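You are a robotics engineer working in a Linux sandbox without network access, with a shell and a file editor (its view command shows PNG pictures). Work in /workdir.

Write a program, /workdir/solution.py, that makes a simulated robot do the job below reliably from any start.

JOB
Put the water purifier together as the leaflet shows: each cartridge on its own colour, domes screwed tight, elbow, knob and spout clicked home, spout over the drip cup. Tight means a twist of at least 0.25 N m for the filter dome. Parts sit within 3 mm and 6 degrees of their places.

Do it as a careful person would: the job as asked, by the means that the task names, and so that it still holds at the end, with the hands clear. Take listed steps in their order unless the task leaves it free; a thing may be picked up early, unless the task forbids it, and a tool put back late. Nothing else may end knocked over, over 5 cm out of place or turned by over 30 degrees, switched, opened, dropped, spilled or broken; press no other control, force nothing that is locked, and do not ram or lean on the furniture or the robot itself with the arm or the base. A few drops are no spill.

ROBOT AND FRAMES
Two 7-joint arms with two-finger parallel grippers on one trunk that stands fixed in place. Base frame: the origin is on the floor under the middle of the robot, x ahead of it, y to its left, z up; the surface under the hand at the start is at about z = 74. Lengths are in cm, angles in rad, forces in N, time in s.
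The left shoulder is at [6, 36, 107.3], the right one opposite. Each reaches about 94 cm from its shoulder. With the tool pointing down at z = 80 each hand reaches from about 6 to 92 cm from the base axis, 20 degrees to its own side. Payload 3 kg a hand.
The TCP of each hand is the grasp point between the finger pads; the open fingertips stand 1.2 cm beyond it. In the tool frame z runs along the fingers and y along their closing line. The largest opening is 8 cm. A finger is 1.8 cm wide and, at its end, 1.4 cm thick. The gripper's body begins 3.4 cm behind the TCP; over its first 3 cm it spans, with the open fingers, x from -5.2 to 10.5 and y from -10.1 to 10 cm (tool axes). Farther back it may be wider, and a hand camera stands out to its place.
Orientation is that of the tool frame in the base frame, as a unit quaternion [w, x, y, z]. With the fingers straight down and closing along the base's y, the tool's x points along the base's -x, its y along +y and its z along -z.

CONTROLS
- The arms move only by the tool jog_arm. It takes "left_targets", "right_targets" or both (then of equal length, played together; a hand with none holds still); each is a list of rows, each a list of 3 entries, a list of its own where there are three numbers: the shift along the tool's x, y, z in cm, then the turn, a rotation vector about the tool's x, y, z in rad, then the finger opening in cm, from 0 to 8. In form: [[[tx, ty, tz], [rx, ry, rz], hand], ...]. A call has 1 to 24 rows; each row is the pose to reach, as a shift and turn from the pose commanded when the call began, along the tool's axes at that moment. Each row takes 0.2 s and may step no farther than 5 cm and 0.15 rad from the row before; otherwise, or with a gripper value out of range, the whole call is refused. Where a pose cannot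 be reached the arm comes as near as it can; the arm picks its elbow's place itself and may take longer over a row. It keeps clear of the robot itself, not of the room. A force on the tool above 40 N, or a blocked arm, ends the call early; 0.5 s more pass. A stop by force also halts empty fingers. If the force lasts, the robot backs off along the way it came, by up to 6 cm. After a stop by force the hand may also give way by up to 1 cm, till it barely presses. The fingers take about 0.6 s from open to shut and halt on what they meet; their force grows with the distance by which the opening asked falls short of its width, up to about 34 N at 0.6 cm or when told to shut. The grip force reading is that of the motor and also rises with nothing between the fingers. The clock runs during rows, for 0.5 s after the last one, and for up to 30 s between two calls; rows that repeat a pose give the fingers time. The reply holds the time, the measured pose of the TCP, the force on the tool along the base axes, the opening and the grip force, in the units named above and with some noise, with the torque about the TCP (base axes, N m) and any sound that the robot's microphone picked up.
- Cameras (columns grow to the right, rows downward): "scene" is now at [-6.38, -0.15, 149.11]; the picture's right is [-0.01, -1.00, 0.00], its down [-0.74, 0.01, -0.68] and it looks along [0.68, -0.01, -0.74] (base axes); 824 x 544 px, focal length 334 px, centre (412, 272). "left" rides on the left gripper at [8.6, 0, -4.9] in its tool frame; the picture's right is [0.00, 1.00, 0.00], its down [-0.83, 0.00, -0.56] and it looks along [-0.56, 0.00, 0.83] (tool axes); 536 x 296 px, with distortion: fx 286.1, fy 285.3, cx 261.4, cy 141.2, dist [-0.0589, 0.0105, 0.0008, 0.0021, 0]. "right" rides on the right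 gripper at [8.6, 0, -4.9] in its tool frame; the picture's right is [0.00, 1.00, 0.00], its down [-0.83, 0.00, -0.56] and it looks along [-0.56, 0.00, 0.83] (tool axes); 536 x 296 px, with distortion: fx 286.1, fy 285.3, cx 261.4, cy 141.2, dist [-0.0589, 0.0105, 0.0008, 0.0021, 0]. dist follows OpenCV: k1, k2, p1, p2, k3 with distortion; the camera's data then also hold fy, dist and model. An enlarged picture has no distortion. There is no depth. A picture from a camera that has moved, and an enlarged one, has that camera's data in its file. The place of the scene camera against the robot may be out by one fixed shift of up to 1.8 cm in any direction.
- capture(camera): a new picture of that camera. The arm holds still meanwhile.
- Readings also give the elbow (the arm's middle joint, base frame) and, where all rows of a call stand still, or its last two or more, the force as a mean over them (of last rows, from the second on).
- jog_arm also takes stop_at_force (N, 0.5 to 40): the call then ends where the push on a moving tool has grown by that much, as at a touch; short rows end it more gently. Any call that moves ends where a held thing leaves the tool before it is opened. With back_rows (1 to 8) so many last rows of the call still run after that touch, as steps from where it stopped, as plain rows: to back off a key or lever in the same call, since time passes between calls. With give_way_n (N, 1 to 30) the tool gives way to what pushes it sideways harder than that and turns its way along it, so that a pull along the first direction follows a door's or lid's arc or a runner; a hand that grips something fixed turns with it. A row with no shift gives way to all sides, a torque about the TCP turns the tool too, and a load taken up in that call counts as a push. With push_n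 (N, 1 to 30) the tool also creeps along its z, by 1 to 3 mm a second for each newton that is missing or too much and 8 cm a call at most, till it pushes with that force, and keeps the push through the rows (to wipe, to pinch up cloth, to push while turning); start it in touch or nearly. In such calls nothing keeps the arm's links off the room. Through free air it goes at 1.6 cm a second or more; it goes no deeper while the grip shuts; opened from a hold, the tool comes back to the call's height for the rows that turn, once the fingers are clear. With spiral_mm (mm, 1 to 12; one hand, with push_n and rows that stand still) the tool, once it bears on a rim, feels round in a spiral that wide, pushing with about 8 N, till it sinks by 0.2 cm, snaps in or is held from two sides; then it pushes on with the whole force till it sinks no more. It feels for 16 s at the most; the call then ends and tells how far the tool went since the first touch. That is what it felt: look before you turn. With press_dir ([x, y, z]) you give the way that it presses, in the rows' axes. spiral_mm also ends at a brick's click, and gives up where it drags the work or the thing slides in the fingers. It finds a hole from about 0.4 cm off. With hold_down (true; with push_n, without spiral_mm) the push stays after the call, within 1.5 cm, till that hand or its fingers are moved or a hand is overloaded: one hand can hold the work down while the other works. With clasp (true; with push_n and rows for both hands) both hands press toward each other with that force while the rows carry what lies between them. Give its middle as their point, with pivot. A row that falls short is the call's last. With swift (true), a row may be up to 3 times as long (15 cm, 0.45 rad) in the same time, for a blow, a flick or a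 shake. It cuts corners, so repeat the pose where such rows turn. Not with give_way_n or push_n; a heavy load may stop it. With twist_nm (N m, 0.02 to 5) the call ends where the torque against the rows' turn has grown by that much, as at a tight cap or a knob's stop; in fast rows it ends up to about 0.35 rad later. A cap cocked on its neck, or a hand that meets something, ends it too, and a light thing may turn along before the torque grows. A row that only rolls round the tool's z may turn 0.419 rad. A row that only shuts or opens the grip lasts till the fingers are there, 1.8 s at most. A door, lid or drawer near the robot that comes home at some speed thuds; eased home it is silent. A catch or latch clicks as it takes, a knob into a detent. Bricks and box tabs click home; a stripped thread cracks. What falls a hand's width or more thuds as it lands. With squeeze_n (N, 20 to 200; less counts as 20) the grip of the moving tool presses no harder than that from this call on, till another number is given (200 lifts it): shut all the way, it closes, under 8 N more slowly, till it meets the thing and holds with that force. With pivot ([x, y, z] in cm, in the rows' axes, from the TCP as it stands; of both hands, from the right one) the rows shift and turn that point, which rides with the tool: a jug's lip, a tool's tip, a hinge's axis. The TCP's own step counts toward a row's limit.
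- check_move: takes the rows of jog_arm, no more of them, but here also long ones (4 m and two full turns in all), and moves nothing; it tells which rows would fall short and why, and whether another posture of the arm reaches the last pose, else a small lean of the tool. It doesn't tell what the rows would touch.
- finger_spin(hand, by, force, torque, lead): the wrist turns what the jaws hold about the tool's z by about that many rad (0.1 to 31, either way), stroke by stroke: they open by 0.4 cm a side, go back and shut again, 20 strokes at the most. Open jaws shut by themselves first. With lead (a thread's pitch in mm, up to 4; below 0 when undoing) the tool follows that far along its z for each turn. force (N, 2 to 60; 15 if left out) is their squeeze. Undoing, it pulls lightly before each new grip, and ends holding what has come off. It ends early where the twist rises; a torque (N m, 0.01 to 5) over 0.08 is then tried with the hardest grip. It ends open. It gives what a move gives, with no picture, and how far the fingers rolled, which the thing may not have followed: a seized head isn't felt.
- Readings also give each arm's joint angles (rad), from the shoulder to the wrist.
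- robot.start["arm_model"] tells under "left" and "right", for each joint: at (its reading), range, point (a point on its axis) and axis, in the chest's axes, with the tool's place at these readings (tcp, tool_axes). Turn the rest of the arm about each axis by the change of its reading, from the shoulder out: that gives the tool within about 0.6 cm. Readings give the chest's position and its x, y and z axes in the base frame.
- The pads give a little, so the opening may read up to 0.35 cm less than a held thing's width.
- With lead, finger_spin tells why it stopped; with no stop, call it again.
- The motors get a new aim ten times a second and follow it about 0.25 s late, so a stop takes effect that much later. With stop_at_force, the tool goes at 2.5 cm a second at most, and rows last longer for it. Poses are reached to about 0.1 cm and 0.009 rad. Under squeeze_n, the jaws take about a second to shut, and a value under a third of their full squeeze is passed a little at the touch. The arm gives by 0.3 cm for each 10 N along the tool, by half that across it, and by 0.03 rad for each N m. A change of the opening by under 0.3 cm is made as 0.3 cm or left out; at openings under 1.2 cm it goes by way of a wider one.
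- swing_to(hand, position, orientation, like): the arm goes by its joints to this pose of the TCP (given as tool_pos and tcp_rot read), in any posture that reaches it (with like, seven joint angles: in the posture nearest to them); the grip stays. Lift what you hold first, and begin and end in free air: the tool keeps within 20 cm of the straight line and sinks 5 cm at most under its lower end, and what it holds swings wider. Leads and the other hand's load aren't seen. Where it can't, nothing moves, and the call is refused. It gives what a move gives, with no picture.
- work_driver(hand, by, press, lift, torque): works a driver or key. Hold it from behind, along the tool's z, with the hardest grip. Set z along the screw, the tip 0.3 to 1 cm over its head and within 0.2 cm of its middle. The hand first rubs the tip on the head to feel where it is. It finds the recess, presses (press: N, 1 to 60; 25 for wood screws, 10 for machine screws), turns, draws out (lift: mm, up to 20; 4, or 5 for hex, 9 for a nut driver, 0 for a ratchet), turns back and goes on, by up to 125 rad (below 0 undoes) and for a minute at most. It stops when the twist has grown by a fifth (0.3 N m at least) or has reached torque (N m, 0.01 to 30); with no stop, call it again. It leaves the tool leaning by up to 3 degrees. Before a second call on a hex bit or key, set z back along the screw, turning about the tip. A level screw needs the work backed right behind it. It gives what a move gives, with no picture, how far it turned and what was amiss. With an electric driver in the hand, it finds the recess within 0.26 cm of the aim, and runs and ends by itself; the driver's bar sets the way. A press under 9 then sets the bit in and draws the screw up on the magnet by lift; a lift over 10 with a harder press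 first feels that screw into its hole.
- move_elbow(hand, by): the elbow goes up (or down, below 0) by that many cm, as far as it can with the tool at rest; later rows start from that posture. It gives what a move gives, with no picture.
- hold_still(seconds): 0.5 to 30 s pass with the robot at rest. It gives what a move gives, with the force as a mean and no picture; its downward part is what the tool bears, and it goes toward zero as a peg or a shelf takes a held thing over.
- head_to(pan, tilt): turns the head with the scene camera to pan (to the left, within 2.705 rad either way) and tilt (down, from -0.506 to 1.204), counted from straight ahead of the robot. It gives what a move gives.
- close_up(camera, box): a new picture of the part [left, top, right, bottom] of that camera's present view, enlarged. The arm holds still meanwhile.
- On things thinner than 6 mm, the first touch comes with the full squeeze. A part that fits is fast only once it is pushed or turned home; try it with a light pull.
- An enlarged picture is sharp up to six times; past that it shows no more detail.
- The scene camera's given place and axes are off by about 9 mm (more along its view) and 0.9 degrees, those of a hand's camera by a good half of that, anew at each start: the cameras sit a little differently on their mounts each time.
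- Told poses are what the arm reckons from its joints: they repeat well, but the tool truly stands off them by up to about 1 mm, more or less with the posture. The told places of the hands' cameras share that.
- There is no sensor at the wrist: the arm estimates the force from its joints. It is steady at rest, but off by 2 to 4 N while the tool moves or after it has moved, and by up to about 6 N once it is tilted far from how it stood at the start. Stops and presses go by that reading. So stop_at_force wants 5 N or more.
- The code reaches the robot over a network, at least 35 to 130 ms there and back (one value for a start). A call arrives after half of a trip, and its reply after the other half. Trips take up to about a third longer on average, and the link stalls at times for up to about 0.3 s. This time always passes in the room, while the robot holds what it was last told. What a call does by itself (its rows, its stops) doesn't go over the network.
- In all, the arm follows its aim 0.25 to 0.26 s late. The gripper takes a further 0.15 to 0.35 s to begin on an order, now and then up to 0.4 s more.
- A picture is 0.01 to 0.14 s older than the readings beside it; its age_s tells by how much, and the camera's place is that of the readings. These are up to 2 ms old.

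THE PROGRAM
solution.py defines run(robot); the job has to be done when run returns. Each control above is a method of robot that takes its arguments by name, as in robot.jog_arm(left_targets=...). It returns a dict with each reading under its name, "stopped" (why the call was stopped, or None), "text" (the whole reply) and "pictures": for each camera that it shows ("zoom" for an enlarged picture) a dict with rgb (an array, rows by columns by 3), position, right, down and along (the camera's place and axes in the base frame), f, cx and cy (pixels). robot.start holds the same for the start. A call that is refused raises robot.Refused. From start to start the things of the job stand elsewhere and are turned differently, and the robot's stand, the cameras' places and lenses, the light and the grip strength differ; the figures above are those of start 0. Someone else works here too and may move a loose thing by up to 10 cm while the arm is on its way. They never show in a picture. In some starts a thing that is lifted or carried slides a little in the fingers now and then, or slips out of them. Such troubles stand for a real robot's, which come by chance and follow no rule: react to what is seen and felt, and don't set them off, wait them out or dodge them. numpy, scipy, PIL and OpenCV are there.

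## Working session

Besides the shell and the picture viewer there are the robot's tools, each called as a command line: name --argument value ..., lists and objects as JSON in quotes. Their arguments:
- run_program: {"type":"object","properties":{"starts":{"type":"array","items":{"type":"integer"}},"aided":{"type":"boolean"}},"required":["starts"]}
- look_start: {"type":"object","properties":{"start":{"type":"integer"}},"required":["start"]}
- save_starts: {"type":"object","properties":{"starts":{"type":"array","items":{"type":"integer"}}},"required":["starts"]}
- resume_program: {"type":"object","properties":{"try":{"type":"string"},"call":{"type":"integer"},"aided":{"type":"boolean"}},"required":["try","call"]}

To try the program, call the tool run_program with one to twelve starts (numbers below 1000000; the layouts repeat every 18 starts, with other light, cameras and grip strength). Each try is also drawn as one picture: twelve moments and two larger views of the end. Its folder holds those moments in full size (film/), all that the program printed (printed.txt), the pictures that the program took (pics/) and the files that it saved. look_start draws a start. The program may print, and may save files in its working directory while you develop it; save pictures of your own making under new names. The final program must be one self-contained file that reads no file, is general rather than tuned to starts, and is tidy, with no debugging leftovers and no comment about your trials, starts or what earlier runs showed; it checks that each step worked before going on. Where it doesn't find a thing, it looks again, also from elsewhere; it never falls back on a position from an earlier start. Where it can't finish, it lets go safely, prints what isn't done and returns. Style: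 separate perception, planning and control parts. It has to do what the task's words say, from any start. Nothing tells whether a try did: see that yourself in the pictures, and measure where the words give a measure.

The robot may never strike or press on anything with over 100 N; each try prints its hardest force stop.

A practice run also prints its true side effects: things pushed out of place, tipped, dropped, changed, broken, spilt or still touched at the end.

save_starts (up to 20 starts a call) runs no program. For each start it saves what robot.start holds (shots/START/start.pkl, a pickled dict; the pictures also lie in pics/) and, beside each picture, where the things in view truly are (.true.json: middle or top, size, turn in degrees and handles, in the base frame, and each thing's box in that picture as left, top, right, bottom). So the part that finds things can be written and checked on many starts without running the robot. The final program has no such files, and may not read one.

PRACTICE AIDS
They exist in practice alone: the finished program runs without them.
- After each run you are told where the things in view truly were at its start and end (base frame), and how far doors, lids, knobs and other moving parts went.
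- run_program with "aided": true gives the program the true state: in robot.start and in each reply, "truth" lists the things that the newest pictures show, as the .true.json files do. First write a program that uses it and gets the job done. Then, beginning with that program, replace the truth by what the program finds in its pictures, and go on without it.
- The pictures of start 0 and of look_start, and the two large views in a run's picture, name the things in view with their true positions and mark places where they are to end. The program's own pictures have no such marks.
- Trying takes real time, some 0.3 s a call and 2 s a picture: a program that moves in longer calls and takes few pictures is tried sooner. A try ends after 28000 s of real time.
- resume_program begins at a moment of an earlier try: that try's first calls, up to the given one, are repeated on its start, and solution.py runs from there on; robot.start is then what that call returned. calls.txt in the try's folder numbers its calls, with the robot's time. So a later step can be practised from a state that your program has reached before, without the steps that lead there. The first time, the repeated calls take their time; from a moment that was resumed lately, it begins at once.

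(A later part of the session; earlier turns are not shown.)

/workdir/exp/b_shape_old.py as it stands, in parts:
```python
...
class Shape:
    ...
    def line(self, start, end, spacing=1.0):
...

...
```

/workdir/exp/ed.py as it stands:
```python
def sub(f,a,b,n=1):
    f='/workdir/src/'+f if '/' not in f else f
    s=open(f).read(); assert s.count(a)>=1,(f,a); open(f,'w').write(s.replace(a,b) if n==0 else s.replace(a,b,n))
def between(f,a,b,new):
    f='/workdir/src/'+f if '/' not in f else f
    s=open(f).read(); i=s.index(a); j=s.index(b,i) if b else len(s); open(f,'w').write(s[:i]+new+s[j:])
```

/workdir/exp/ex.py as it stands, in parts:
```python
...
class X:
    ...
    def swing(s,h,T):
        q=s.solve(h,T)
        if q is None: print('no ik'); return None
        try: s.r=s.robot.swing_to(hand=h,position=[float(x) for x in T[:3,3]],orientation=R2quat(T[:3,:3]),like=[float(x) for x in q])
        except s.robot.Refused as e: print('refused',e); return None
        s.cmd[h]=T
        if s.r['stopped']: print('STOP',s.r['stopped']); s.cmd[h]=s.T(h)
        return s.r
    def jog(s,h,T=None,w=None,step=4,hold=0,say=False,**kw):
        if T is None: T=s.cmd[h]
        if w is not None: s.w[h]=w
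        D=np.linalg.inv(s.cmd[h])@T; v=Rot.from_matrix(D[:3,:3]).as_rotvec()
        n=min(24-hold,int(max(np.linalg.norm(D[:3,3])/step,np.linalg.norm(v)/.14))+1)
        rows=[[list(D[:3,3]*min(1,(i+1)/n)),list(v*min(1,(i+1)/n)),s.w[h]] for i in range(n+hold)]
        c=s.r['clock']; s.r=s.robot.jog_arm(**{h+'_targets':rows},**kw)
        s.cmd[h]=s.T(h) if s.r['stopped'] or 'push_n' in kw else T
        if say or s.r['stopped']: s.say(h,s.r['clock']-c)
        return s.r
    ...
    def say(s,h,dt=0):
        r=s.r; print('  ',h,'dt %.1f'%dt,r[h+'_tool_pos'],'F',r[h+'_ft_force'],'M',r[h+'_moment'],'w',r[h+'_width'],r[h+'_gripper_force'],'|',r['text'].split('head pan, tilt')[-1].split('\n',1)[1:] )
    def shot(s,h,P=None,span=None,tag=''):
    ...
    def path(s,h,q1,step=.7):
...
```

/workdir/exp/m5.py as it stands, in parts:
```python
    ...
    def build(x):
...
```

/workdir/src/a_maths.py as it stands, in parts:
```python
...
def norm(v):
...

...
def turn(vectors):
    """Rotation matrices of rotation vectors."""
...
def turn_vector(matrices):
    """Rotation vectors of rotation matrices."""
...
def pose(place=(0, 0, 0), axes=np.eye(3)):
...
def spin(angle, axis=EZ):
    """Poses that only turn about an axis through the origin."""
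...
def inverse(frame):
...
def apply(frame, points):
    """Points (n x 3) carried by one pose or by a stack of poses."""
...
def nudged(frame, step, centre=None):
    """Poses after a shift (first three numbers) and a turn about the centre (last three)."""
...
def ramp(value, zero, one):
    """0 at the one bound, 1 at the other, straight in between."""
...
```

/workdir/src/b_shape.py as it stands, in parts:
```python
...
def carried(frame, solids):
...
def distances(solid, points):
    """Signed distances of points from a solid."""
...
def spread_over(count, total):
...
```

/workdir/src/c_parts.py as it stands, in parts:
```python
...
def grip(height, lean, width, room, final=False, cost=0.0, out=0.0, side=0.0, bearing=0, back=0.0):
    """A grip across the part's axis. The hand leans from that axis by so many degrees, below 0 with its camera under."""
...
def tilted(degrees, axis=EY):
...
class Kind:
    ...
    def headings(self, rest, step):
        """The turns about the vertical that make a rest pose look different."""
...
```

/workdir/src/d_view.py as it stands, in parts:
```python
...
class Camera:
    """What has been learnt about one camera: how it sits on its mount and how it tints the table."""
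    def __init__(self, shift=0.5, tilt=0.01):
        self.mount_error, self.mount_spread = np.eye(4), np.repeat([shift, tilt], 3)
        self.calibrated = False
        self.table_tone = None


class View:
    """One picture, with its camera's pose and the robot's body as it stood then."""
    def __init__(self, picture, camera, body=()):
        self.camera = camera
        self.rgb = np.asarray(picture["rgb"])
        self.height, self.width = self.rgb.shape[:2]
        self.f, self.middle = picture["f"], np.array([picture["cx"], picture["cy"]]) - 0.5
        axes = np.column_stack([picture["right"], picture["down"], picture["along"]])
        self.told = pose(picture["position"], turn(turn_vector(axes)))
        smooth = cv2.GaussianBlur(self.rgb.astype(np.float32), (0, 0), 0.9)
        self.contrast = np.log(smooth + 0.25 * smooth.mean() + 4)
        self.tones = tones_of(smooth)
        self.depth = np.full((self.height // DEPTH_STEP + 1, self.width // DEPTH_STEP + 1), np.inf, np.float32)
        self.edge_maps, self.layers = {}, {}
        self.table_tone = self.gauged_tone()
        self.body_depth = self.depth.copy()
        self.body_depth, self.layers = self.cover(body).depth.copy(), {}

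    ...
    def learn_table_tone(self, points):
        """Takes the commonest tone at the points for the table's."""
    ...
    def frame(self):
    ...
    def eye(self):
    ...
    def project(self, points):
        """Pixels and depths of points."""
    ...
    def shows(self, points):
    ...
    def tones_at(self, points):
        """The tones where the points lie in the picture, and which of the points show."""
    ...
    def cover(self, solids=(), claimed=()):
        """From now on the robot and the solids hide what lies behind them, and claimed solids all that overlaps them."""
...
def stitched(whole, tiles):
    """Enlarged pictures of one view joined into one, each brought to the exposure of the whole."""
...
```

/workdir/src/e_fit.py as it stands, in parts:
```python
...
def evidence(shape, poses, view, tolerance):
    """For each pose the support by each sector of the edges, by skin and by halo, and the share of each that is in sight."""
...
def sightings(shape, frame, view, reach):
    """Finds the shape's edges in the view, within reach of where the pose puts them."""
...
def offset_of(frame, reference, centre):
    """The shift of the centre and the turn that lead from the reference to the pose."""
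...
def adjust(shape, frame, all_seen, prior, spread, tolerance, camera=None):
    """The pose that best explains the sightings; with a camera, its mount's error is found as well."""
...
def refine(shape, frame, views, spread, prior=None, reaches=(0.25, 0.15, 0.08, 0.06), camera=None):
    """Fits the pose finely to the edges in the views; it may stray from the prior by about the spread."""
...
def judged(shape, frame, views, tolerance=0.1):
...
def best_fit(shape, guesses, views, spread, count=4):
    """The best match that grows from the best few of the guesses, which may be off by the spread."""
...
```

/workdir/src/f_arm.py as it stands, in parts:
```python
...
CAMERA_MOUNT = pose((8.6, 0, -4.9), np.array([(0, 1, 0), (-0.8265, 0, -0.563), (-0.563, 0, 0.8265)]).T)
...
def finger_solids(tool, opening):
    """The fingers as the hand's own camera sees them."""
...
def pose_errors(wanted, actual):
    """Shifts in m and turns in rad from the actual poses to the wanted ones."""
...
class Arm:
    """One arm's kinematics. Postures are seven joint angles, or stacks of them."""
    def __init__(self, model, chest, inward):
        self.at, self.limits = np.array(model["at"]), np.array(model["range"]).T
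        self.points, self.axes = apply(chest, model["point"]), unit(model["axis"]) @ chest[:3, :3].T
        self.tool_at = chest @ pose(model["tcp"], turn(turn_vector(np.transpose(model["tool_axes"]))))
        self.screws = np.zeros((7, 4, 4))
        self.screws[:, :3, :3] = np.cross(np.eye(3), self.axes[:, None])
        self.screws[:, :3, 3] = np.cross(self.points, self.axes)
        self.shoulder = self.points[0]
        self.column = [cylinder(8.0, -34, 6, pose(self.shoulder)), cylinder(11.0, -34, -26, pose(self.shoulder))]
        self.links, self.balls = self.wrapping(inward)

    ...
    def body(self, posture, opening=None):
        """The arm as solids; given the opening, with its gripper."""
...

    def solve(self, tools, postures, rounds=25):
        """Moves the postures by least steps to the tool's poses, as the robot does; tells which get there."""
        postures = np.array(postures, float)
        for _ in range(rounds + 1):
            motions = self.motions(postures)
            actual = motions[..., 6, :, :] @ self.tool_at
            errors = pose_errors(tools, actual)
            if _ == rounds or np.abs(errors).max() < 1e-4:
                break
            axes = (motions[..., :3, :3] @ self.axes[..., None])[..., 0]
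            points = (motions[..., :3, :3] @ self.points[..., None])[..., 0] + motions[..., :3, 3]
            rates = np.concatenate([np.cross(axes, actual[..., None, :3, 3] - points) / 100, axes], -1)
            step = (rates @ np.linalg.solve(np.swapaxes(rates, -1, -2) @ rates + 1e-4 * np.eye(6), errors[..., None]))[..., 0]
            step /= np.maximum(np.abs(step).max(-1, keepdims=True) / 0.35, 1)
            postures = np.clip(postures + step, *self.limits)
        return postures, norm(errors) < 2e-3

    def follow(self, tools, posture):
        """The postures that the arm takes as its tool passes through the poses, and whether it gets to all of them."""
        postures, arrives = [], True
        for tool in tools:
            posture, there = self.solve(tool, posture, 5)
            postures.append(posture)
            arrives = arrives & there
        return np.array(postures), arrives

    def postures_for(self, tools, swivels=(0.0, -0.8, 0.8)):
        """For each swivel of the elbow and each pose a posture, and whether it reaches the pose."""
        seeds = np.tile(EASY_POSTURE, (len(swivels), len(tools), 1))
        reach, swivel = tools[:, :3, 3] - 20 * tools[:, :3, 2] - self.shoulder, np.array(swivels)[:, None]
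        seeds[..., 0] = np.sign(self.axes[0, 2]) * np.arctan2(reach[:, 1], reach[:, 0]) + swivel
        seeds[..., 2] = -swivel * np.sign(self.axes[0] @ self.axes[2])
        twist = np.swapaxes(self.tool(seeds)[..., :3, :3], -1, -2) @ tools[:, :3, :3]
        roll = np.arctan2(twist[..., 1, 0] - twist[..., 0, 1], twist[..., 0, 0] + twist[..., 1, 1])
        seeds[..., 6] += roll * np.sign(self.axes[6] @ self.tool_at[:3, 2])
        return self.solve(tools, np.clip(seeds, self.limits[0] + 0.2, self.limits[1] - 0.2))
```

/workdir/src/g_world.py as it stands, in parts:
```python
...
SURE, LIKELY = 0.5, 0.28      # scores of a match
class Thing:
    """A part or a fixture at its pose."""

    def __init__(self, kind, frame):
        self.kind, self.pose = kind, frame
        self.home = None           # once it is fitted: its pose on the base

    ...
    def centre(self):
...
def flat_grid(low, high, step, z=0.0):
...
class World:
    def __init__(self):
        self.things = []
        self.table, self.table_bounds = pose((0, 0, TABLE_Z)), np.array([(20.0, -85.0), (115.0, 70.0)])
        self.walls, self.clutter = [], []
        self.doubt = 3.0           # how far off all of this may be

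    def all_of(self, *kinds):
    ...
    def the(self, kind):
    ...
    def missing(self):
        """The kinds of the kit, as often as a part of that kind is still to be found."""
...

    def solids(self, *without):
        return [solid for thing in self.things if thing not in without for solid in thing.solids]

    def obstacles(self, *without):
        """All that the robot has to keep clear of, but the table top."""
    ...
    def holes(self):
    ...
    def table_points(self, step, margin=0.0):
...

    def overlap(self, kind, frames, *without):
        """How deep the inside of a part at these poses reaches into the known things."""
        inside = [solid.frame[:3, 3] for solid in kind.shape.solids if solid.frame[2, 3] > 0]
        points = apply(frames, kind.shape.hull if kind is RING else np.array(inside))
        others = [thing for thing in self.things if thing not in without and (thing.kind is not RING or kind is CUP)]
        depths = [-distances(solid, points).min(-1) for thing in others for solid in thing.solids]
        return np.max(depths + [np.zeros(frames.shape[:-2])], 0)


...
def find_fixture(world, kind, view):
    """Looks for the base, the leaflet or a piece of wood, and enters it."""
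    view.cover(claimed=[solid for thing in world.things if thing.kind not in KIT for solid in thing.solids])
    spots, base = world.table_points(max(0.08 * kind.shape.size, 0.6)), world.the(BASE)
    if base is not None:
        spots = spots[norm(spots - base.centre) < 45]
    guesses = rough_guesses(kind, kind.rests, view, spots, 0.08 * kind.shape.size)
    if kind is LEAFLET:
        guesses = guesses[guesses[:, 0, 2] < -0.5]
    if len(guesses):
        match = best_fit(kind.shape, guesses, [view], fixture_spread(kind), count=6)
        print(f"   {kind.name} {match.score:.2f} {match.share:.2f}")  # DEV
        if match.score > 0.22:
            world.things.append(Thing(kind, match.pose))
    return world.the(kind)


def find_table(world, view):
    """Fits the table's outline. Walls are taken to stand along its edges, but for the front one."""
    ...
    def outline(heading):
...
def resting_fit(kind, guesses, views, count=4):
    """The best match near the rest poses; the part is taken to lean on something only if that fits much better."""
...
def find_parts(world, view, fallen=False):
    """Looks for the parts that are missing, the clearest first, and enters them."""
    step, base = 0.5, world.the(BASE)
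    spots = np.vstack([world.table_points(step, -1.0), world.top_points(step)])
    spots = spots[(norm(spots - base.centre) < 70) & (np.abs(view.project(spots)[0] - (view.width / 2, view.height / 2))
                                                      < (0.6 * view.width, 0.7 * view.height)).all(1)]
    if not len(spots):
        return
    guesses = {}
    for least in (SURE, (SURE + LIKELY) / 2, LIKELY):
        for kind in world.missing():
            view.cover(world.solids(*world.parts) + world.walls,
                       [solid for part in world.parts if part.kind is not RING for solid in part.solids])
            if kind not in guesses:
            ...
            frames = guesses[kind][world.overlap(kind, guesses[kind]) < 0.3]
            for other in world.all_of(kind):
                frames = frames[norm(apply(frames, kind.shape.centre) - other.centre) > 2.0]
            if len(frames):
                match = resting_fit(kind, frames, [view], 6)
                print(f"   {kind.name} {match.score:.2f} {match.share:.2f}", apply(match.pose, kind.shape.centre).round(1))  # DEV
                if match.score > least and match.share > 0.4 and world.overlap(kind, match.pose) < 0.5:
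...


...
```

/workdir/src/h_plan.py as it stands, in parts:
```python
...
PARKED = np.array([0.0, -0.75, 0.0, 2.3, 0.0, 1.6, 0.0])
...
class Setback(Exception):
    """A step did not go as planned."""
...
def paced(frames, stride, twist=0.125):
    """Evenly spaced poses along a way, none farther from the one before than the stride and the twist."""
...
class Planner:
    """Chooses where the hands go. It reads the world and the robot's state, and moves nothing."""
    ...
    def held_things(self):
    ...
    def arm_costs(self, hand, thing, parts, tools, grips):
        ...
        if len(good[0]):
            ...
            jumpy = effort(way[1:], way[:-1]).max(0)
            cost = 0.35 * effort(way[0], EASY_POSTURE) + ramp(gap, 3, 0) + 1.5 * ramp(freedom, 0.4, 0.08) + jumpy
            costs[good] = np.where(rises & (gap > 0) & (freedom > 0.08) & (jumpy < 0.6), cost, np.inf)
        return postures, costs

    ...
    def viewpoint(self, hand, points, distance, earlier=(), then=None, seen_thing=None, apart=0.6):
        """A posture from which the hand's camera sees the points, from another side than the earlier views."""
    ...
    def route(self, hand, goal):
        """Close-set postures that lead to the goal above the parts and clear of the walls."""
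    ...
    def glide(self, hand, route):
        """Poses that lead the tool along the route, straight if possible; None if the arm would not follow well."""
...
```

```bash
cd /workdir/exp; python3 - <<'E'
from ed import *
between('f_arm.py','    def solve(','    def follow','''    def solve(self, tools, postures, rounds=25, easing=0):
        """Moves the postures by least steps to the tool's poses, as the robot does; tells which get there.

        For the first easing rounds the arm also uses its spare freedom to keep its joints off their limits.
        """
        postures = np.array(postures, float)
        for done in range(rounds + 1):
            motions = self.motions(postures)
            actual = motions[..., 6, :, :] @ self.tool_at
            errors = pose_errors(tools, actual)
            if done == rounds or (done >= easing and np.abs(errors).max() < 1e-4):
                break
            axes = (motions[..., :3, :3] @ self.axes[..., None])[..., 0]
            points = (motions[..., :3, :3] @ self.points[..., None])[..., 0] + motions[..., :3, 3]
            rates = np.concatenate([np.cross(axes, actual[..., None, :3, 3] - points) / 100, axes], -1)
            wish = (np.clip(postures, self.limits[0] + 0.45, self.limits[1] - 0.45) - postures)[..., None] * (done < easing)
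            back = np.swapaxes(rates, -1, -2)
            step = (wish + rates @ np.linalg.solve(back @ rates + 1e-4 * np.eye(6), errors[..., None] - back @ wish))[..., 0]
            step /= np.maximum(np.abs(step).max(-1, keepdims=True) / 0.35, 1)
            postures = np.clip(postures + step, *self.limits)
        return postures, norm(errors) < 2e-3

''')
sub('f_arm.py','swivels=(0.0, -0.8, 0.8)','swivels=(0.0, -0.7, 0.7, -1.3)')
sub('f_arm.py',"np.array(swivels)[:, None]","np.array(swivels)[:, None] * self.inward[1] * self.axes[0, 2]")
sub('f_arm.py',"        self.shoulder = self.points[0]\n","        self.shoulder, self.inward = self.points[0], inward\n")
sub('f_arm.py',"self.limits[1] - 0.2))","self.limits[1] - 0.2), 22, easing=14)")
sub('h_plan.py',"1.5 * ramp(freedom, 0.4, 0.08) + jumpy","1.5 * ramp(freedom, 0.4, 0.08) + 0.6 * jumpy")
sub('h_plan.py',"(jumpy < 0.6)","(jumpy < 1.0)")
E
cat > ../src/i_rig.py <<'E'
# ======================================================================================
# Control: the robot's moves, grips and pictures
# ======================================================================================

# Lengths of a row in cm.
BRISK, CAREFUL, CREEPING = 4.0, 1.3, 0.1
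TOUCH = 8.0                # N at which a guarded move ends
PICTURE_SIZES = {"scene": np.array([824, 544]), "left": np.array([536, 296]), "right": np.array([536, 296])}


class Rig:
    """The robot, with what it last reported."""

    def __init__(self, robot):
        self.robot, self.readings = robot, robot.start
        chest = pose(self.readings["chest position"], np.transpose(self.readings["chest axes"]))
        self.arms = {hand: Arm(self.readings["arm_model"][hand], chest, inward) for hand, inward in zip(HANDS, (-EY, EY))}
        self.cameras = {"scene": Camera(1.2, 0.02), "left": Camera(), "right": Camera()}
        self.openings, self.loads = dict.fromkeys(HANDS, 8.0), dict.fromkeys(HANDS)
        self.busy_hand, self.heard = None, ""

    # ---- Readings ----

    def posture(self, hand):
        return np.array(self.readings[f"{hand}_joint angles"], float)

    def tool(self, hand):
        return pose(self.readings[f"{hand}_tool_pos"],
                    Rotation.from_quat(np.roll(self.readings[f"{hand}_tcp_rot"], -1)).as_matrix())

    def width(self, hand):
        return self.readings[f"{hand}_width"]

    def holds(self, hand, grip):
        """Whether the fingers stand as far apart as they do on the part."""
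        return max(grip.width - 0.75, 0.15) < self.width(hand) < grip.width + 0.5

    # ---- Moves ----

    def call(self, name, **arguments):
        """Calls a control; tells whether it ran to its end."""
        self.readings = getattr(self.robot, name)(**arguments)
        self.heard += self.readings["text"]
        log_call(name, arguments, self.readings)  # DEV
        return not self.readings["stopped"]

    def jog(self, hand, tools, **options):
        """Leads the tool through the poses, a row each; tells whether it got to the last."""
        for start in range(0, len(tools), 22):
            steps = inverse(self.tool(hand)) @ tools[start:start + 22]
            rows = [[step[:3, 3].tolist(), turn_vector(step[:3, :3]).tolist(), float(self.openings[hand])] for step in steps]
            try:
                if not self.call("jog_arm", **{f"{hand}_targets": rows}, **options):
                    return False
            except self.robot.Refused as refusal:
                raise Setback(f"a move was refused: {refusal}") from None
        return True

    def lead(self, hand, way, stride, **options):
        """Leads the tool on straight lines through the poses of a way; tells whether nothing stopped it."""
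        return self.jog(hand, paced(np.array([self.tool(hand), *way]), stride, min(0.125, 0.04 + stride / 25)), **options)

    def miss(self, hand, tool):
        errors = pose_errors(tool, self.tool(hand))
        return max(100 * norm(errors[:3]), 10 * norm(errors[3:]))

    def move(self, hand, way, stride):
        """Leads the tool along a way on which it should meet nothing."""
        if not self.lead(hand, way, stride) or self.miss(hand, way[-1]) > 0.8:
            raise Setback(f"the {hand} hand did not get where it should ({self.readings['stopped']})")
        self.check_load(hand)

    def trim(self, hand, tool):
        """Brings the tool exactly to a pose nearby."""
        for _ in range(3):
            if self.miss(hand, tool) > 0.05:
                self.move(hand, [tool], 0.6)

    def feel(self, hand, tool, force=TOUCH, stride=0.3):
        """Moves the tool toward a pose till it meets so much force; returns how high above that pose it ends."""
        self.lead(hand, [tool], stride, stop_at_force=force)
        return self.tool(hand)[2, 3] - tool[2, 3]

    def swing(self, hand, route):
        """Goes along the postures by the joints, in legs short enough to keep to them."""
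        longest, last = 4 if self.loads[hand] else 9, 0
        leg = longest
        while last < len(route) - 1:
            ahead = min(last + leg, len(route) - 1)
            tool = self.arms[hand].tool(route[ahead])
            try:
                arrived = self.call("swing_to", hand=hand, position=tool[:3, 3].tolist(), like=route[ahead].tolist(),
                                    orientation=np.roll(Rotation.from_matrix(tool[:3, :3]).as_quat(), 1).tolist())
            except self.robot.Refused as refusal:
                if leg == 1:
                    raise Setback(f"a swing was refused: {refusal}") from None
                leg //= 2
                continue
            if not arrived:
                raise Setback(f"a swing was stopped: {self.readings['stopped']}")
            self.check_load(hand)
            last, leg = ahead, longest

    def travel(self, planner, hand, goal, will_do=None):
        """Takes the hand through the air to a posture, or to another with the same pose of the tool that will do."""
        if hand != self.busy_hand:
            resting, self.busy_hand = self.busy_hand, hand
            if resting:
                self.fly(planner, resting, PARKED)
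        self.fly(planner, hand, goal, will_do)

    def fly(self, planner, hand, goal, will_do=None):
        if np.abs(self.posture(hand) - goal).max() < 0.02:
            return
        tools = planner.glide(hand, planner.route(hand, goal))
        if tools is not None:
            if not self.jog(hand, tools):
                raise Setback(f"the {hand} hand was stopped on its way: {self.readings['stopped']}")
            self.check_load(hand)
            there = self.miss(hand, tools[-1]) < 1.0
            if there and (will_do(self.posture(hand)) if will_do else np.abs(self.posture(hand) - goal).max() < 0.45):
                return
        self.swing(hand, planner.route(hand, goal))

    def park(self, planner):
        for hand in HANDS:
            self.fly(planner, hand, PARKED)
        self.busy_hand = None

    # ---- Fingers ----

    def set_fingers(self, hand, opening, **options):
        self.openings[hand] = opening
        self.jog(hand, np.array([self.tool(hand)] * 2), **options)

    def check_load(self, hand):
        load = self.loads[hand]
        if load and not self.holds(hand, load.grip):
            raise Setback(f"the {load.thing.kind.name} slipped out of the fingers")

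    # ---- Pictures ----

    def body_in_view_of(self, camera):
        return [solid for hand in HANDS for solid in (finger_solids(self.tool(hand), self.width(hand)) if hand == camera
                                                      else self.arms[hand].body(self.posture(hand), self.width(hand)))]

    def enlarged(self, camera, middle, size):
        """A picture of a part of the camera's view, kept inside its frame."""
        whole = PICTURE_SIZES[camera]
        size = whole * np.clip(np.max(size / whole), 1 / 6, 1)
        corner = np.clip(middle - size / 2, 0, whole - size)
        return self.robot.close_up(camera=camera, box=[int(edge) for edge in (*corner, *(corner + size))])["pictures"]["zoom"]

    def hand_view(self, hand, points=None, border=1.5):
        """What the hand's camera shows of the points and a border round them, or of everything."""
        middle, size = PICTURE_SIZES[hand] / 2, PICTURE_SIZES[hand]
        if points is not None:
            lens = self.robot.start["pictures"][hand]
            local = apply(inverse(self.tool(hand) @ CAMERA_MOUNT), points)
            scales = lens["f"] / np.maximum(local[:, 2:], 3.0)
            pixels = np.clip(local[:, :2] * scales + (lens["cx"], lens["cy"]), 0, size)
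            low, high = (pixels - border * scales).min(0), (pixels + border * scales).max(0)
            middle, size = (low + high) / 2, high - low
        picture = self.enlarged(hand, middle, size)
        log_picture(picture, hand, self)  # DEV
        return View(picture, self.cameras[hand], self.body_in_view_of(hand))

    def scene_view(self):
        return View(self.robot.capture(camera="scene")["pictures"]["scene"], self.cameras["scene"],
                    self.body_in_view_of("scene"))

    def mosaic(self, points):
        """The scene camera's view of the points, joined from enlarged pictures."""
        whole = self.robot.capture(camera="scene")["pictures"]["scene"]
        pixels = np.clip(View(whole, self.cameras["scene"]).project(points)[0], 0, PICTURE_SIZES["scene"])
        low, high, size = pixels.min(0), pixels.max(0), PICTURE_SIZES["scene"] / 4
        columns, rows = (np.linspace(low[i] + size[i] / 2, high[i] - size[i] / 2,
                                     max(int(np.ceil((high[i] - low[i] - 10) / (size[i] - 10))), 1)) for i in (0, 1))
        tiles = [self.enlarged("scene", np.array([column, row]), size) for row in rows for column in columns]
        picture = stitched(whole, tiles)
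        log_picture(picture, "scene", self)  # DEV
        return View(picture, self.cameras["scene"], self.body_in_view_of("scene"))
E
cat > ../src/j_sight.py <<'E'
# ======================================================================================
# Perception: choosing where to look, and keeping the world up to date
# ======================================================================================

BASE_MARKS = np.array([frame[:3, 3] for frame in (*NECKS, ELBOW_SOCKET, SPOUT_SOCKET, KNOB_STEM, CUP_RIM)])
WORK_AREA = np.array([(x, y, z) for x in (-58, 45) for y in (-36, 32) for z in (0, 8)])      # round the base
ON_THE_TABLE = np.array([1, 1, 0.1, 0.002, 0.002, 0.1])       # how the base's pose may be off, for each cm of shift


class Sight:
    """Finds things with all three cameras."""

    def __init__(self, rig, world, planner):
        self.rig, self.world, self.planner = rig, world, planner

    # ---- Views ----

    def view_from_above(self, points, distance, hands=HANDS, earlier=(), then=None, thing=None, border=1.5, apart=0.6):
        """Takes a hand to where it sees the points well; returns that hand and its view."""
        choices = []
        for hand in sorted(hands, key=lambda hand: hand != self.rig.busy_hand):
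            if not choices or choices[0][0] > 4:
                marks = points[spread_over(9, len(points))]
                cost, posture = self.planner.viewpoint(hand, marks, distance, earlier, then, thing, apart)
                choices.append((cost + 1.5 * (hand != self.rig.busy_hand), hand, posture))
        _, hand, posture = min(choices, key=lambda choice: choice[0])
        if posture is None:
            raise Setback("no place to look from")
        self.rig.travel(self.planner, hand, posture)
        return hand, self.rig.hand_view(hand, points, border)

    def focus(self, views, *things):
        """Lets everything else hide what lies behind it in the views."""
        return [view.cover(self.world.obstacles(*things, *self.planner.held_things())) for view in views]

    # ---- The base and the cameras ----

    def find_fixtures(self):
        """Finds the base, the leaflet and the table in a wide view."""
        world, view = self.world, self.rig.scene_view()
        if view.table_tone is None:
            view.learn_table_tone(flat_grid((40, -35), (85, 35), 1, TABLE_Z).reshape(-1, 3))
        world.things = [thing for thing in world.things if thing.kind is not LEAFLET]
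        if not (world.the(BASE) or find_fixture(world, BASE, view)):
            raise Setback("the purifier's base is not in sight")
        find_fixture(world, LEAFLET, view)
        find_table(world, view)
        return view

    def calibrate(self, hand):
        """Looks at the base from several sides, which tells both its pose and how the hand's camera sits."""
        base, camera, views = self.world.the(BASE), self.rig.cameras[hand], []
        doubt = max(self.world.doubt, 0.4)
        for distance in (30, 24, 22, 26):
            marks = apply(base.pose, BASE_MARKS)
            view = self.view_from_above(marks, distance, [hand], views, border=4 + doubt, apart=0.9)[1]
            if view.table_tone is None:
                view = self.rig.hand_view(hand)
                view.cover(claimed=self.world.solids()).learn_table_tone(self.world.table_points(0.7, 3))
            views += self.focus([view], base)
            match = best_fit(BASE.shape, self.guesses_round(base, doubt), [view], (0.3, 0.3, 0.3, 0.008, 0.008, 0.015), 2)
            log_match("calibrate", BASE, match, [view])  # DEV
            if match.score < 0.2:
                views.pop()
                continue
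            view.first_sightings = sightings(BASE.shape, match.pose, view, 0.1)
            spread = ON_THE_TABLE * (3.0 if self.world.doubt else 0.03)
            prior = pose((*base.pose[:2, 3], TABLE_Z), turn(turn_vector(base.pose[:3, :3])[2] * EZ))
            base.pose = adjust(BASE.shape, base.pose, [each.first_sightings for each in views], prior, spread, 1.0, camera)
            base.pose = refine(BASE.shape, base.pose, views, spread, prior, (0.15, 0.1, 0.06), camera)
            doubt = 0.5
        log_match("calibrated", BASE, judged(BASE.shape, base.pose, views), views)  # DEV
        if len(views) < 3:
            raise Setback(f"the {hand} camera does not show the base well")
        self.world.doubt = 0.0

    def guesses_round(self, thing, reach):
        """The thing's pose, shifted and turned on its support by up to about that much."""
        shifts = flat_grid((-reach, -reach), (reach, reach), 0.4).reshape(-1, 3)
        turns = np.outer(np.linspace(-1, 1, 2 * int(reach) + 1) * 0.025 * int(reach), EZ)
        return nudged(thing.pose, np.array([(*shift, *twist) for shift in shifts for twist in turns]), thing.centre)

    def calibrate_scene(self, view):
        """Puts the scene camera right by the base, whose pose is known."""
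        base = self.world.the(BASE)
        match = best_fit(BASE.shape, self.guesses_round(base, 4.0), [view], (0.4, 0.4, 0.5, 0.01, 0.01, 0.02), 2)
        adjust(BASE.shape, base.pose, [sightings(BASE.shape, match.pose, view, 0.1)], base.pose, np.zeros(6), 3, view.camera)
        refine(BASE.shape, base.pose, [view], np.zeros(6), camera=view.camera)
        log_match("scene", BASE, judged(BASE.shape, base.pose, [view]), [view])  # DEV

    def survey(self):
        """The first look round: fixtures, cameras and parts."""
        world = self.world
        self.find_fixtures()
        self.rig.park(self.planner)
        world.things = []
        self.find_fixtures()
        mosaic = self.rig.mosaic(apply(world.the(BASE).pose, WORK_AREA))
        wide = self.rig.scene_view()
        for hand in sorted(HANDS, key=lambda hand: norm(self.rig.arms[hand].shoulder - world.the(BASE).centre)):
            self.calibrate(hand)
        self.calibrate_scene(mosaic)
        world.things = [world.the(BASE)]
        find_fixture(world, LEAFLET, wide)
        find_table(world, wide)
        for kind in (BOARD, BLOCK):
            find_fixture(world, kind, mosaic)
        self.read_paint(mosaic)
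        find_parts(world, mosaic)
        self.complete(mosaic)
        find_clutter(world, wide)

    def read_paint(self, view):
        """Reads which colour is painted round each neck."""
        base, tones = self.world.the(BASE), []
        circle = apply(spin(np.linspace(0, 2 * np.pi, 60)), np.array([np.mean(PAINT_RADII), 0, DECK - NECKS[0][2, 3]]))
        for neck in NECKS:
            values, seen = view.cover(base.solids).tones_at(apply(base.pose @ neck, circle))
            tones.append(np.median(values[seen] if seen.any() else values, 0))
        brightness, warmth, _ = np.transpose(tones)
        orange = int(warmth.argmax())
        black, white = sorted(set(range(3)) - {orange}, key=lambda index: brightness[index])
        self.world.paint = {black: "black", white: "white", orange: "orange"}

    # ---- Parts ----

    def complete(self, view, fallen=False):
        """Checks the doubtful parts from close by, and looks from above for those that the view did not show."""
        world = self.world
        spots = world.table_points(3.0, 1.0)
        spots = spots[(np.abs(apply(inverse(world.the(BASE).pose), spots) - WORK_AREA.mean(0)) < np.ptp(WORK_AREA, axis=0))
                      .all(1) & (norm(spots - world.the(BASE).centre) < 62)]
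        unseen = np.where(view.cover(world.obstacles()).shows(spots + EZ / 2), 0.1, 1.0)
        unseen *= np.where(np.min([distances(solid, spots + 0.2 * EZ) for solid in world.solids()], 0) > 0, 1, 0.1)
        unseen *= ramp(norm(spots - world.the(BASE).centre), 75, 35)
        for _ in range(16):
            for part in world.parts:
                if part.score < SURE and not self.inspect(part):
                    world.discard(part)
            find_parts(world, view, fallen)
            if any(part.score < SURE for part in world.parts):
                continue
            if not world.missing():
                return
            near = norm(spots[:, None] - spots) < 13
            patch = near[(near @ unseen).argmax()]
            try:
                view = self.view_from_above(spots[patch], 32, border=4)[1]
            except Setback:
                unseen[patch] *= 0.1
                continue
            unseen[view.cover(world.obstacles()).shows(spots + EZ / 2)] *= 0.05
            unseen[patch] *= 0.5
            find_parts(world, view, fallen)

    def search(self, thing):
        """Finds a part again that has been moved or dropped; returns it, or None."""
        world = self.world
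        others = [part for part in world.all_of(thing.kind) if part is not thing]
        if thing in world.things:
            world.things.remove(thing)
        last_place = np.array([*thing.centre[:2], TABLE_Z + 1])
        try:
            view = self.view_from_above(last_place + flat_grid((-9, -9), (9, 9), 9).reshape(-1, 3), 34, border=6)[1]
            find_parts(world, view, fallen=True)
        except Setback as setback:
            print(f"  {setback}")
        for part in world.parts:
            if part.score < SURE and not self.inspect(part):
                world.discard(part)
        if world.missing():
            self.rig.park(self.planner)
            self.complete(self.rig.mosaic(apply(world.the(BASE).pose, WORK_AREA)), fallen=True)
        return next((part for part in world.all_of(thing.kind) if part not in others), None)

    def inspect(self, thing, hand=None, then=None):
        """Measures a part's pose in two close views; tells whether it was there."""
        hull, views = apply(thing.pose, thing.kind.shape.hull), []
        for _ in range(2):
            try:
                hand, view = self.view_from_above(hull, 14 + 1.5 * thing.kind.shape.size, [hand] if hand else HANDS, views,
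                                                  then, thing, border=2.5)
            except Setback:
                if not views:
                    raise
                break
            views += self.focus([view], thing)
        match = local_fit(self.world, thing, views)
        log_match("inspect", thing.kind, match, views)  # DEV
        if match.score < LIKELY:
            return False
        thing.pose, thing.score = match.pose, 1.0
        return True

    def glance(self, hand, thing, spread=0.15):
        """How a thing's pose fits what the hand sees from where it is."""
        shape = thing.kind.shape
        views = self.focus([self.rig.hand_view(hand, apply(thing.pose, shape.hull))], thing)
        sway = spread / shape.size
        match = judged(shape, refine(shape, thing.pose, views, (spread, spread, spread, sway, sway, sway)), views)
        log_match("glance", thing.kind, match, views)  # DEV
        return match

    def measure_load(self, hand):
        """Measures how the part sits in the fingers."""
        load, tool = self.rig.loads[hand], self.rig.tool(hand)
        shape = load.thing.kind.shape
        view = self.rig.hand_view(hand, apply(tool @ load.frame, shape.hull))
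        view.told = inverse(tool) @ view.told
        match = held_fit(shape, load.frame, view)
        log_match("in hand", load.thing.kind, match, [view], load.frame)  # DEV
        if match.score > 0.6 * LIKELY:
            self.rig.loads[hand] = load._replace(frame=match.pose)

    def measure_seat(self, hand, seat, around):
        """By how much a seat lies off its known pose as the hand sees it; None if it is not there."""
        shape, load, tool = seat.kind.shape, self.rig.loads[hand], self.rig.tool(hand)
        view = self.rig.hand_view(hand, around + flat_grid((-3, -3), (3, 3), 3).reshape(-1, 3), border=3)
        view.cover(self.world.obstacles(seat, load.thing), carried(tool @ load.frame, load.thing.kind.shape.solids))
        match = judged(shape, refine(shape, seat.pose, [view], (0.1, 0.1, 0.01, 0, 0, 0.002)), [view])
        log_match("seat", seat.kind, match, [view], seat.pose)  # DEV
        return apply(match.pose @ inverse(seat.pose), around) - around
E
python3 - <<'E'
from ed import *
sub('g_world.py','''    def __init__(self, kind, frame):
        self.kind, self.pose = kind, frame
''','''    def __init__(self, kind, frame, score=1.0):
        self.kind, self.pose, self.score = kind, frame, score
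''')
sub('g_world.py','''        self.doubt = 3.0 ''','''        self.paint = {}            # the colour round each neck
        self.mirages = []          # matches that a closer look did not bear out
        self.doubt = 3.0 ''')
sub('g_world.py','''    def solids(self, *without):''','''    def discard(self, part):
        self.things.remove(part)
        self.mirages.append(part)

    def solids(self, *without):''')
sub('g_world.py','''            for other in world.all_of(kind):
''','''            for other in world.all_of(kind) + [mirage for mirage in world.mirages if mirage.kind is kind]:
''')
sub('g_world.py','world.things.append(Thing(kind, match.pose))\n\n\ndef find_clutter','''world.things.append(Thing(kind, match.pose, match.score))


def local_fit(world, thing, views):
    """The best match for a part near where it is thought to be, however it rests."""
    kind, shape = thing.kind, thing.kind.shape
    sway = min(0.25, 0.7 / shape.size)
    free = best_fit(shape, thing.pose[None], views, (0.3, 0.3, 0.25, sway, sway, sway))
    shifts = flat_grid((-1.2, -1.2), (1.2, 1.2), 0.4).reshape(-1, 3)
    turned = np.concatenate([kind.headings(rest, min(0.25, 0.7 / shape.size)) @ rest for rest in kind.rests])
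    guesses = [pose(np.array([*thing.centre[:2], height]) + shifts)[:, None] @ turned
               for height in world.heights_near(thing)]
    guesses += [(hole @ kind.headings(tilted(90), 0.08))[None] for _, hole in world.holes() * kind.plug
                if norm(hole[:3, 3] - thing.pose[:3, 3]) < 3]
    rested = resting_fit(kind, np.concatenate([each.reshape(-1, 4, 4) for each in guesses]), views)
    return free if free.score > 1.1 * rested.score else rested


def held_fit(shape, frame, view):
    """The match of a part between the pads, which let it shift along them and turn about their closing line."""
    spread = np.array([0.12, 0.04, 0.12, 0.015, 0.04, 0.015])
    near = judged(shape, refine(shape, frame, [view], spread), [view])
    far = best_fit(shape, frame[None], [view], spread * (3, 1.5, 3, 2, 3, 2))
    return far if far.score > 1.15 * near.score else near


def find_clutter''')
sub('g_world.py','''    def overlap(self''','''    def heights_near(self, part):
        """The heights of the tops that the part may rest on."""
        heights = {TABLE_Z}
        for thing in self.all_of(BASE, BOARD, BLOCK):
            place = apply(inverse(thing.pose), part.centre)[:2]
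            heights |= {thing.pose[2, 3] + high[2] for low, high in thing.kind.shape.boxes
                        if np.all(place > low[:2] - 1.5) and np.all(place < high[:2] + 1.5)}
        return heights

    def overlap(self''')
sub('g_world.py','''                print(f"   {kind.name} {match.score:.2f} {match.share:.2f}", apply(match.pose, kind.shape.centre).round(1))  # DEV''','''                log_match("find", kind, match, [view])  # DEV''')
sub('g_world.py','''        print(f"   {kind.name} {match.score:.2f} {match.share:.2f}")  # DEV''','''        log_match("fixture", kind, match, [view])  # DEV''')
sub('d_view.py','''        self.calibrated = False
''','')
E
cat > ../src/z_dev.py <<'E'
# development logging (not part of the final program)
import pickle, time, os, json
DEVLOG = dict(t0=time.time(), pics=[], matches=[], truth=[], calls=0, quiet=False, file=None, n=0)
def say(*a):
    if DEVLOG['file'] is None: DEVLOG['file'] = open('log.txt' if os.path.basename(os.path.dirname(os.getcwd())) == 'runs' else '/tmp/devlog.txt', 'w')
    print('%4.0f' % (time.time() - DEVLOG['t0']), *a, file=DEVLOG['file'], flush=True)
def in_run(): return os.path.basename(os.path.dirname(os.getcwd())) == 'runs'
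def log_call(name, a, r):
    h = a.get('hand') or ('left' if 'left_targets' in a else 'right')
    extra = ' '.join(l for l in r['text'].split('head pan, tilt')[-1].split('\n')[1:] if 'picture' not in l)[:260]
    opts = {k: v for k, v in a.items() if 'targets' not in k and k not in ('hand', 'position', 'orientation', 'like')}
    say('   ', name[:5], h[0], len(a.get(h + '_targets', [])) or '', opts or '', r[h + '_tool_pos'], 'F', r[h + '_ft_force'], 'w', r[h + '_width'], extra)
    if r.get('truth'): DEVLOG['truth'] = r['truth']
def log_picture(p, cam, rig):
    if not in_run(): return
    DEVLOG['n'] += 1; os.makedirs('v', exist_ok=True)
    d = {k: v for k, v in p.items() if k != 'rgb'}
    d.update(jpg=cv2.imencode('.jpg', np.asarray(p['rgb']), [cv2.IMWRITE_JPEG_QUALITY, 96])[1], cam=cam, tool={h: rig.tool(h) for h in HANDS}, q={h: rig.posture(h) for h in HANDS}, width={h: rig.width(h) for h in HANDS},
             mount=rig.cameras[cam].mount_error, tone=rig.cameras[cam].table_tone, world=dump_world(DEVLOG['world']) if 'world' in DEVLOG else None)
    pickle.dump(d, open('v/%03d.pkl' % DEVLOG['n'], 'wb'))
def dump_world(W):
    return dict(things=[(t.kind.name, t.pose) for t in W.things], homes=[t.home for t in W.things], table=W.table, bounds=W.table_bounds, walls=[tuple(s) for s in W.walls], clutter=[tuple(s) for s in W.clutter])
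def log_match(tag, kind, m, views, ref=None):
    c = apply(m.pose, kind.shape.centre); tilt = np.degrees(np.arccos(np.clip(m.pose[2, 2], -1, 1)))
    e = sum(evidence(kind.shape, m.pose[None], v, .1) for v in views); e = ''.join(str(min(9, int(10 * x))) for x in e[0, 0] / (e[1, 0] + 1e-9))
    s = '' if ref is None else 'moved %s' % np.round(offset_of(m.pose, ref, kind.shape.centre) * [1, 1, 1, 57, 57, 57], 2).tolist()
    say('%s #%d %s %.2f sh%.2f e%s %s tilt %.0f' % (tag, DEVLOG['n'], kind.name, m.score, m.share, e, np.round(c, 2).tolist(), tilt), s)
    if not in_run() or (tag == 'find' and m.score < .28): return
    for i, v in enumerate(views[-2:]):
        uv = v.project(apply(m.pose, kind.shape.hull))[0]; c = (np.clip(uv.min(0), 0, [v.width, v.height]) + np.clip(uv.max(0), 0, [v.width, v.height])) / 2
        r = max(20, .65 * np.max(np.clip(uv.max(0), 0, [v.width, v.height]) - np.clip(uv.min(0), 0, [v.width, v.height]))); k = 150 / r
        im = cv2.warpAffine(v.rgb, np.array([[k, 0, 150 - k * c[0]], [0, k, 150 - k * c[1]]]), (300, 300))
        ed = kind.shape.outline(apply(inverse(m.pose), v.eye)); P = apply(m.pose, ed[:, :3]); uv, d = v.project(P)
        for u, ok in zip(uv, v.shows(P)):
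            if np.abs(u).max() < 9000: cv2.circle(im, tuple(np.round(((u - c) * k + 150) * 4).astype(int)), 3, (0, 255, 0) if ok else (255, 0, 255), -1, cv2.LINE_AA, 2)
        cv2.putText(im, '%s %d %.2f' % (tag, DEVLOG['n'] - len(views[-2:]) + 1 + i, m.score), (3, 292), 0, .55, (255, 255, 0), 1)
        DEVLOG['calls'] += 1; os.makedirs('m', exist_ok=True); cv2.imwrite('m/%04d_%s_%03d_%s.jpg' % (DEVLOG['calls'], tag.replace(' ', ''), DEVLOG['n'], kind.name.split()[-1]), im[..., ::-1])
E
cat > ../build.py <<'E'
"python3 build.py [final | exp/main.py]"
import glob,sys
final=sys.argv[1:]==['final']
parts=[]
for f in sorted(glob.glob('/workdir/src/*.py')):
    if final and f.endswith('z_dev.py'): continue
    s=open(f).read()
    if final: s=''.join(l for l in s.splitlines(True) if not l.rstrip().endswith('# DEV'))
    parts.append(s.strip('\n'))
if sys.argv[1:] and not final: parts.append(open(sys.argv[1]).read())
open('/workdir/solution.py','w').write('\n\n\n'.join(parts)+'\n')
E
cat > main_survey.py <<'E'
def run(robot):
    rig, world = Rig(robot), World(); DEVLOG['world'] = world
    planner = Planner(world, rig); sight = Sight(rig, world, planner)
    try:
        sight.survey()
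    finally:
        pickle.dump(dump_world(world), open('world.pkl', 'wb'))
        print('%.0f s' % (time.time() - DEVLOG['t0']), 'pics', DEVLOG['n'], 'missing', [k.name for k in world.missing()], 'mirages', len(world.mirages), world.paint)
E
cd ..; python3 build.py exp/main_survey.py; python3 -c "import solution"; echo $PYTHONPATH; env | grep -i thread
```

```text
(no output)
```

run_program --starts '[37,40]' --aided true

```text
start 37: the program crashed; ended at 96 s after 48 calls; force stops 0; side effects: none; picture: runs/015_start37/film.png
truly, at the start (base frame, cm): purifier base middle [52.2, -32.4, 77.1], turned -102.0 degrees; sealing ring middle [34.6, -16.5, 75.7], turned -102.0 degrees; sediment cartridge middle [38.4, 1.9, 78.2], turned -177.0 degrees; cartridge stopper middle [23.4, -31.2, 75.3], turned 167.0 degrees; sealing ring middle [33.0, -23.9, 75.7], turned -102.0 degrees; carbon cartridge middle [32.4, -7.2, 78.2], turned 146.0 degrees; cartridge stopper middle [38.5, -30.9, 75.3], turned 67.0 degrees; sealing ring middle [31.4, -31.2, 75.7], turned -102.0 degrees; mineral cartridge middle [41.3, -9.6, 78.2], turned -113.0 degrees; drip cup middle [37.4, -65.7, 74.9], turned -29.0 degrees; filter dome middle [48.8, -68.4, 76.7], turned -121.0 degrees; filter dome middle [39.6, -56.6, 76.7], turned -170.0 degrees; filter dome middle [57.4, -60.1, 76.7], turned -95.0 degrees; hose elbow middle [59.9, 3.1, 75.0], turned 61.0 degrees; curved spout middle [71.6, -2.4, 75.3], turned 173.0 degrees; tap knob middle [22.3, -37.2, 75.0], turned 178.0 degrees
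truly, at the end (base frame, cm): purifier base middle [52.2, -32.4, 77.1], turned -102.0 degrees; sealing ring middle [34.6, -16.5, 75.7], turned -102.0 degrees; sediment cartridge middle [38.4, 1.9, 78.2], turned -177.0 degrees; cartridge stopper middle [23.4, -31.2, 75.3], turned 167.0 degrees; sealing ring middle [33.0, -23.9, 75.7], turned -102.0 degrees; carbon cartridge middle [32.4, -7.2, 78.2], turned 146.0 degrees; cartridge stopper middle [38.5, -30.9, 75.3], turned 67.0 degrees; sealing ring middle [31.4, -31.2, 75.7], turned -102.0 degrees; mineral cartridge middle [41.3, -9.6, 78.2], turned -113.0 degrees; cartridge stopper middle [21.0, -43.6, 75.3], turned -102.0 degrees; drip cup middle [37.4, -65.7, 74.9], turned -29.0 degrees; drip grid middle [20.2, -61.2, 75.1], turned -70.0 degrees; filter dome middle [48.8, -68.4, 76.7], turned -121.0 degrees; filter dome middle [39.6, -56.6, 76.7], turned -170.0 degrees; filter dome middle [57.4, -60.1, 76.7], turned -95.0 degrees; hose elbow middle [59.9, 3.1, 75.0], turned 61.0 degrees
128 s pics 13 missing [] mirages 0 {1: 'black', 0: 'white', 2: 'orange'}
Traceback (most recent call last):
  File "solution.py", line 2102, in run
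    sight.survey()
    ~~~~~~~~~~~~^^
  File "solution.py", line 1944, in survey
    self.complete(mosaic)
    ~~~~~~~~~~~~~^^^^^^^^
  File "solution.py", line 1972, in complete
    if part.score < SURE and not self.inspect(part):
                                 ~~~~~~~~~~~~^^^^^^
  File "solution.py", line 2015, in inspect
    hand, view = self.view_from_above(hull, 14 + 1.5 * thing.kind.shape.size, [hand] if hand else HANDS, views,
                 ~~~~~~~~~~~~~~~~~~~~^^^^^^^^^^^^^^^^^^^^^^^^^^^^^^^^^^^^^^^^^^^^^^^^^^^^^^^^^^^^^^^^^^^^^^^^^^
  File "solution.py", line 1863, in view_from_above
    self.rig.travel(self.planner, hand, posture)
    ~~~~~~~~~~~~~~~^^^^^^^^^^^^^^^^^^^^^^^^^^^^^
  File "solution.py", line 1759, in travel
    self.fly(planner, resting, PARKED)
    ~~~~~~~~^^^^^^^^^^^^^^^^^^^^^^^^^^
  File "solution.py", line 1765, in fly
    tools = planner.glide(hand, planner.route(hand, goal))
                                ~~~~~~~~~~~~~^^^^^^^^^^^^
  File "solution.py", line 1633, in route
    raise Setback("no clear way through the air")
<run_path>.Setback: no clear way through the air

start 40: the program ran to its end; ended at 91 s after 48 calls; force stops 0; side effects: none; picture: runs/015_start40/film.png
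truly, at the start (base frame, cm): purifier base middle [62.6, -27.3, 77.1], turned -99.0 degrees; sealing ring middle [46.6, -9.5, 75.7], turned -97.0 degrees; sediment cartridge middle [65.2, 13.1, 78.2], turned 76.0 degrees; cartridge stopper middle [50.1, -32.5, 75.2], turned 115.0 degrees; sealing ring middle [45.7, -17.0, 75.7], turned -97.0 degrees; carbon cartridge middle [50.2, 13.9, 78.2], turned -83.0 degrees; cartridge stopper middle [36.8, -35.2, 75.3], turned -148.0 degrees; sealing ring middle [44.8, -24.4, 75.7], turned -97.0 degrees; mineral cartridge middle [46.2, -1.2, 78.2], turned -106.0 degrees; cartridge stopper middle [37.8, -26.8, 75.3], turned -106.0 degrees; drip cup middle [54.0, -54.8, 74.9], turned -87.0 degrees; drip grid middle [41.1, -58.1, 75.1], turned -94.0 degrees; filter dome middle [58.3, -60.1, 76.7], turned -81.0 degrees; filter dome middle [69.6, -58.6, 76.7], turned -13.0 degrees; filter dome middle [79.3, -47.6, 76.7], turned -124.0 degrees; hose elbow middle [61.4, 3.5, 75.0], turned 41.0 degrees
truly, at the end (base frame, cm): purifier base middle [62.6, -27.3, 77.1], turned -99.0 degrees; sealing ring middle [46.6, -9.5, 75.7], turned -97.0 degrees; sediment cartridge middle [65.2, 13.1, 78.2], turned 76.0 degrees; cartridge stopper middle [50.1, -32.5, 75.2], turned 115.0 degrees; sealing ring middle [45.7, -17.0, 75.7], turned -97.0 degrees; carbon cartridge middle [50.2, 13.9, 78.2], turned -83.0 degrees; cartridge stopper middle [36.8, -35.2, 75.3], turned -148.0 degrees; sealing ring middle [44.8, -24.4, 75.7], turned -97.0 degrees; mineral cartridge middle [46.2, -1.2, 78.2], turned -106.0 degrees; cartridge stopper middle [37.8, -26.8, 75.3], turned -106.0 degrees; drip cup middle [54.0, -54.8, 74.9], turned -87.0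 degrees; drip grid middle [41.1, -58.1, 75.1], turned -94.0 degrees; filter dome middle [58.3, -60.1, 76.7], turned -81.0 degrees; filter dome middle [69.6, -58.6, 76.7], turned -13.0 degrees; filter dome middle [79.3, -47.6, 76.7], turned -124.0 degrees; hose elbow middle [61.4, 3.5, 75.0], turned 41.0 degrees
125 s pics 17 missing [] mirages 0 {1: 'black', 0: 'white', 2: 'orange'}
```

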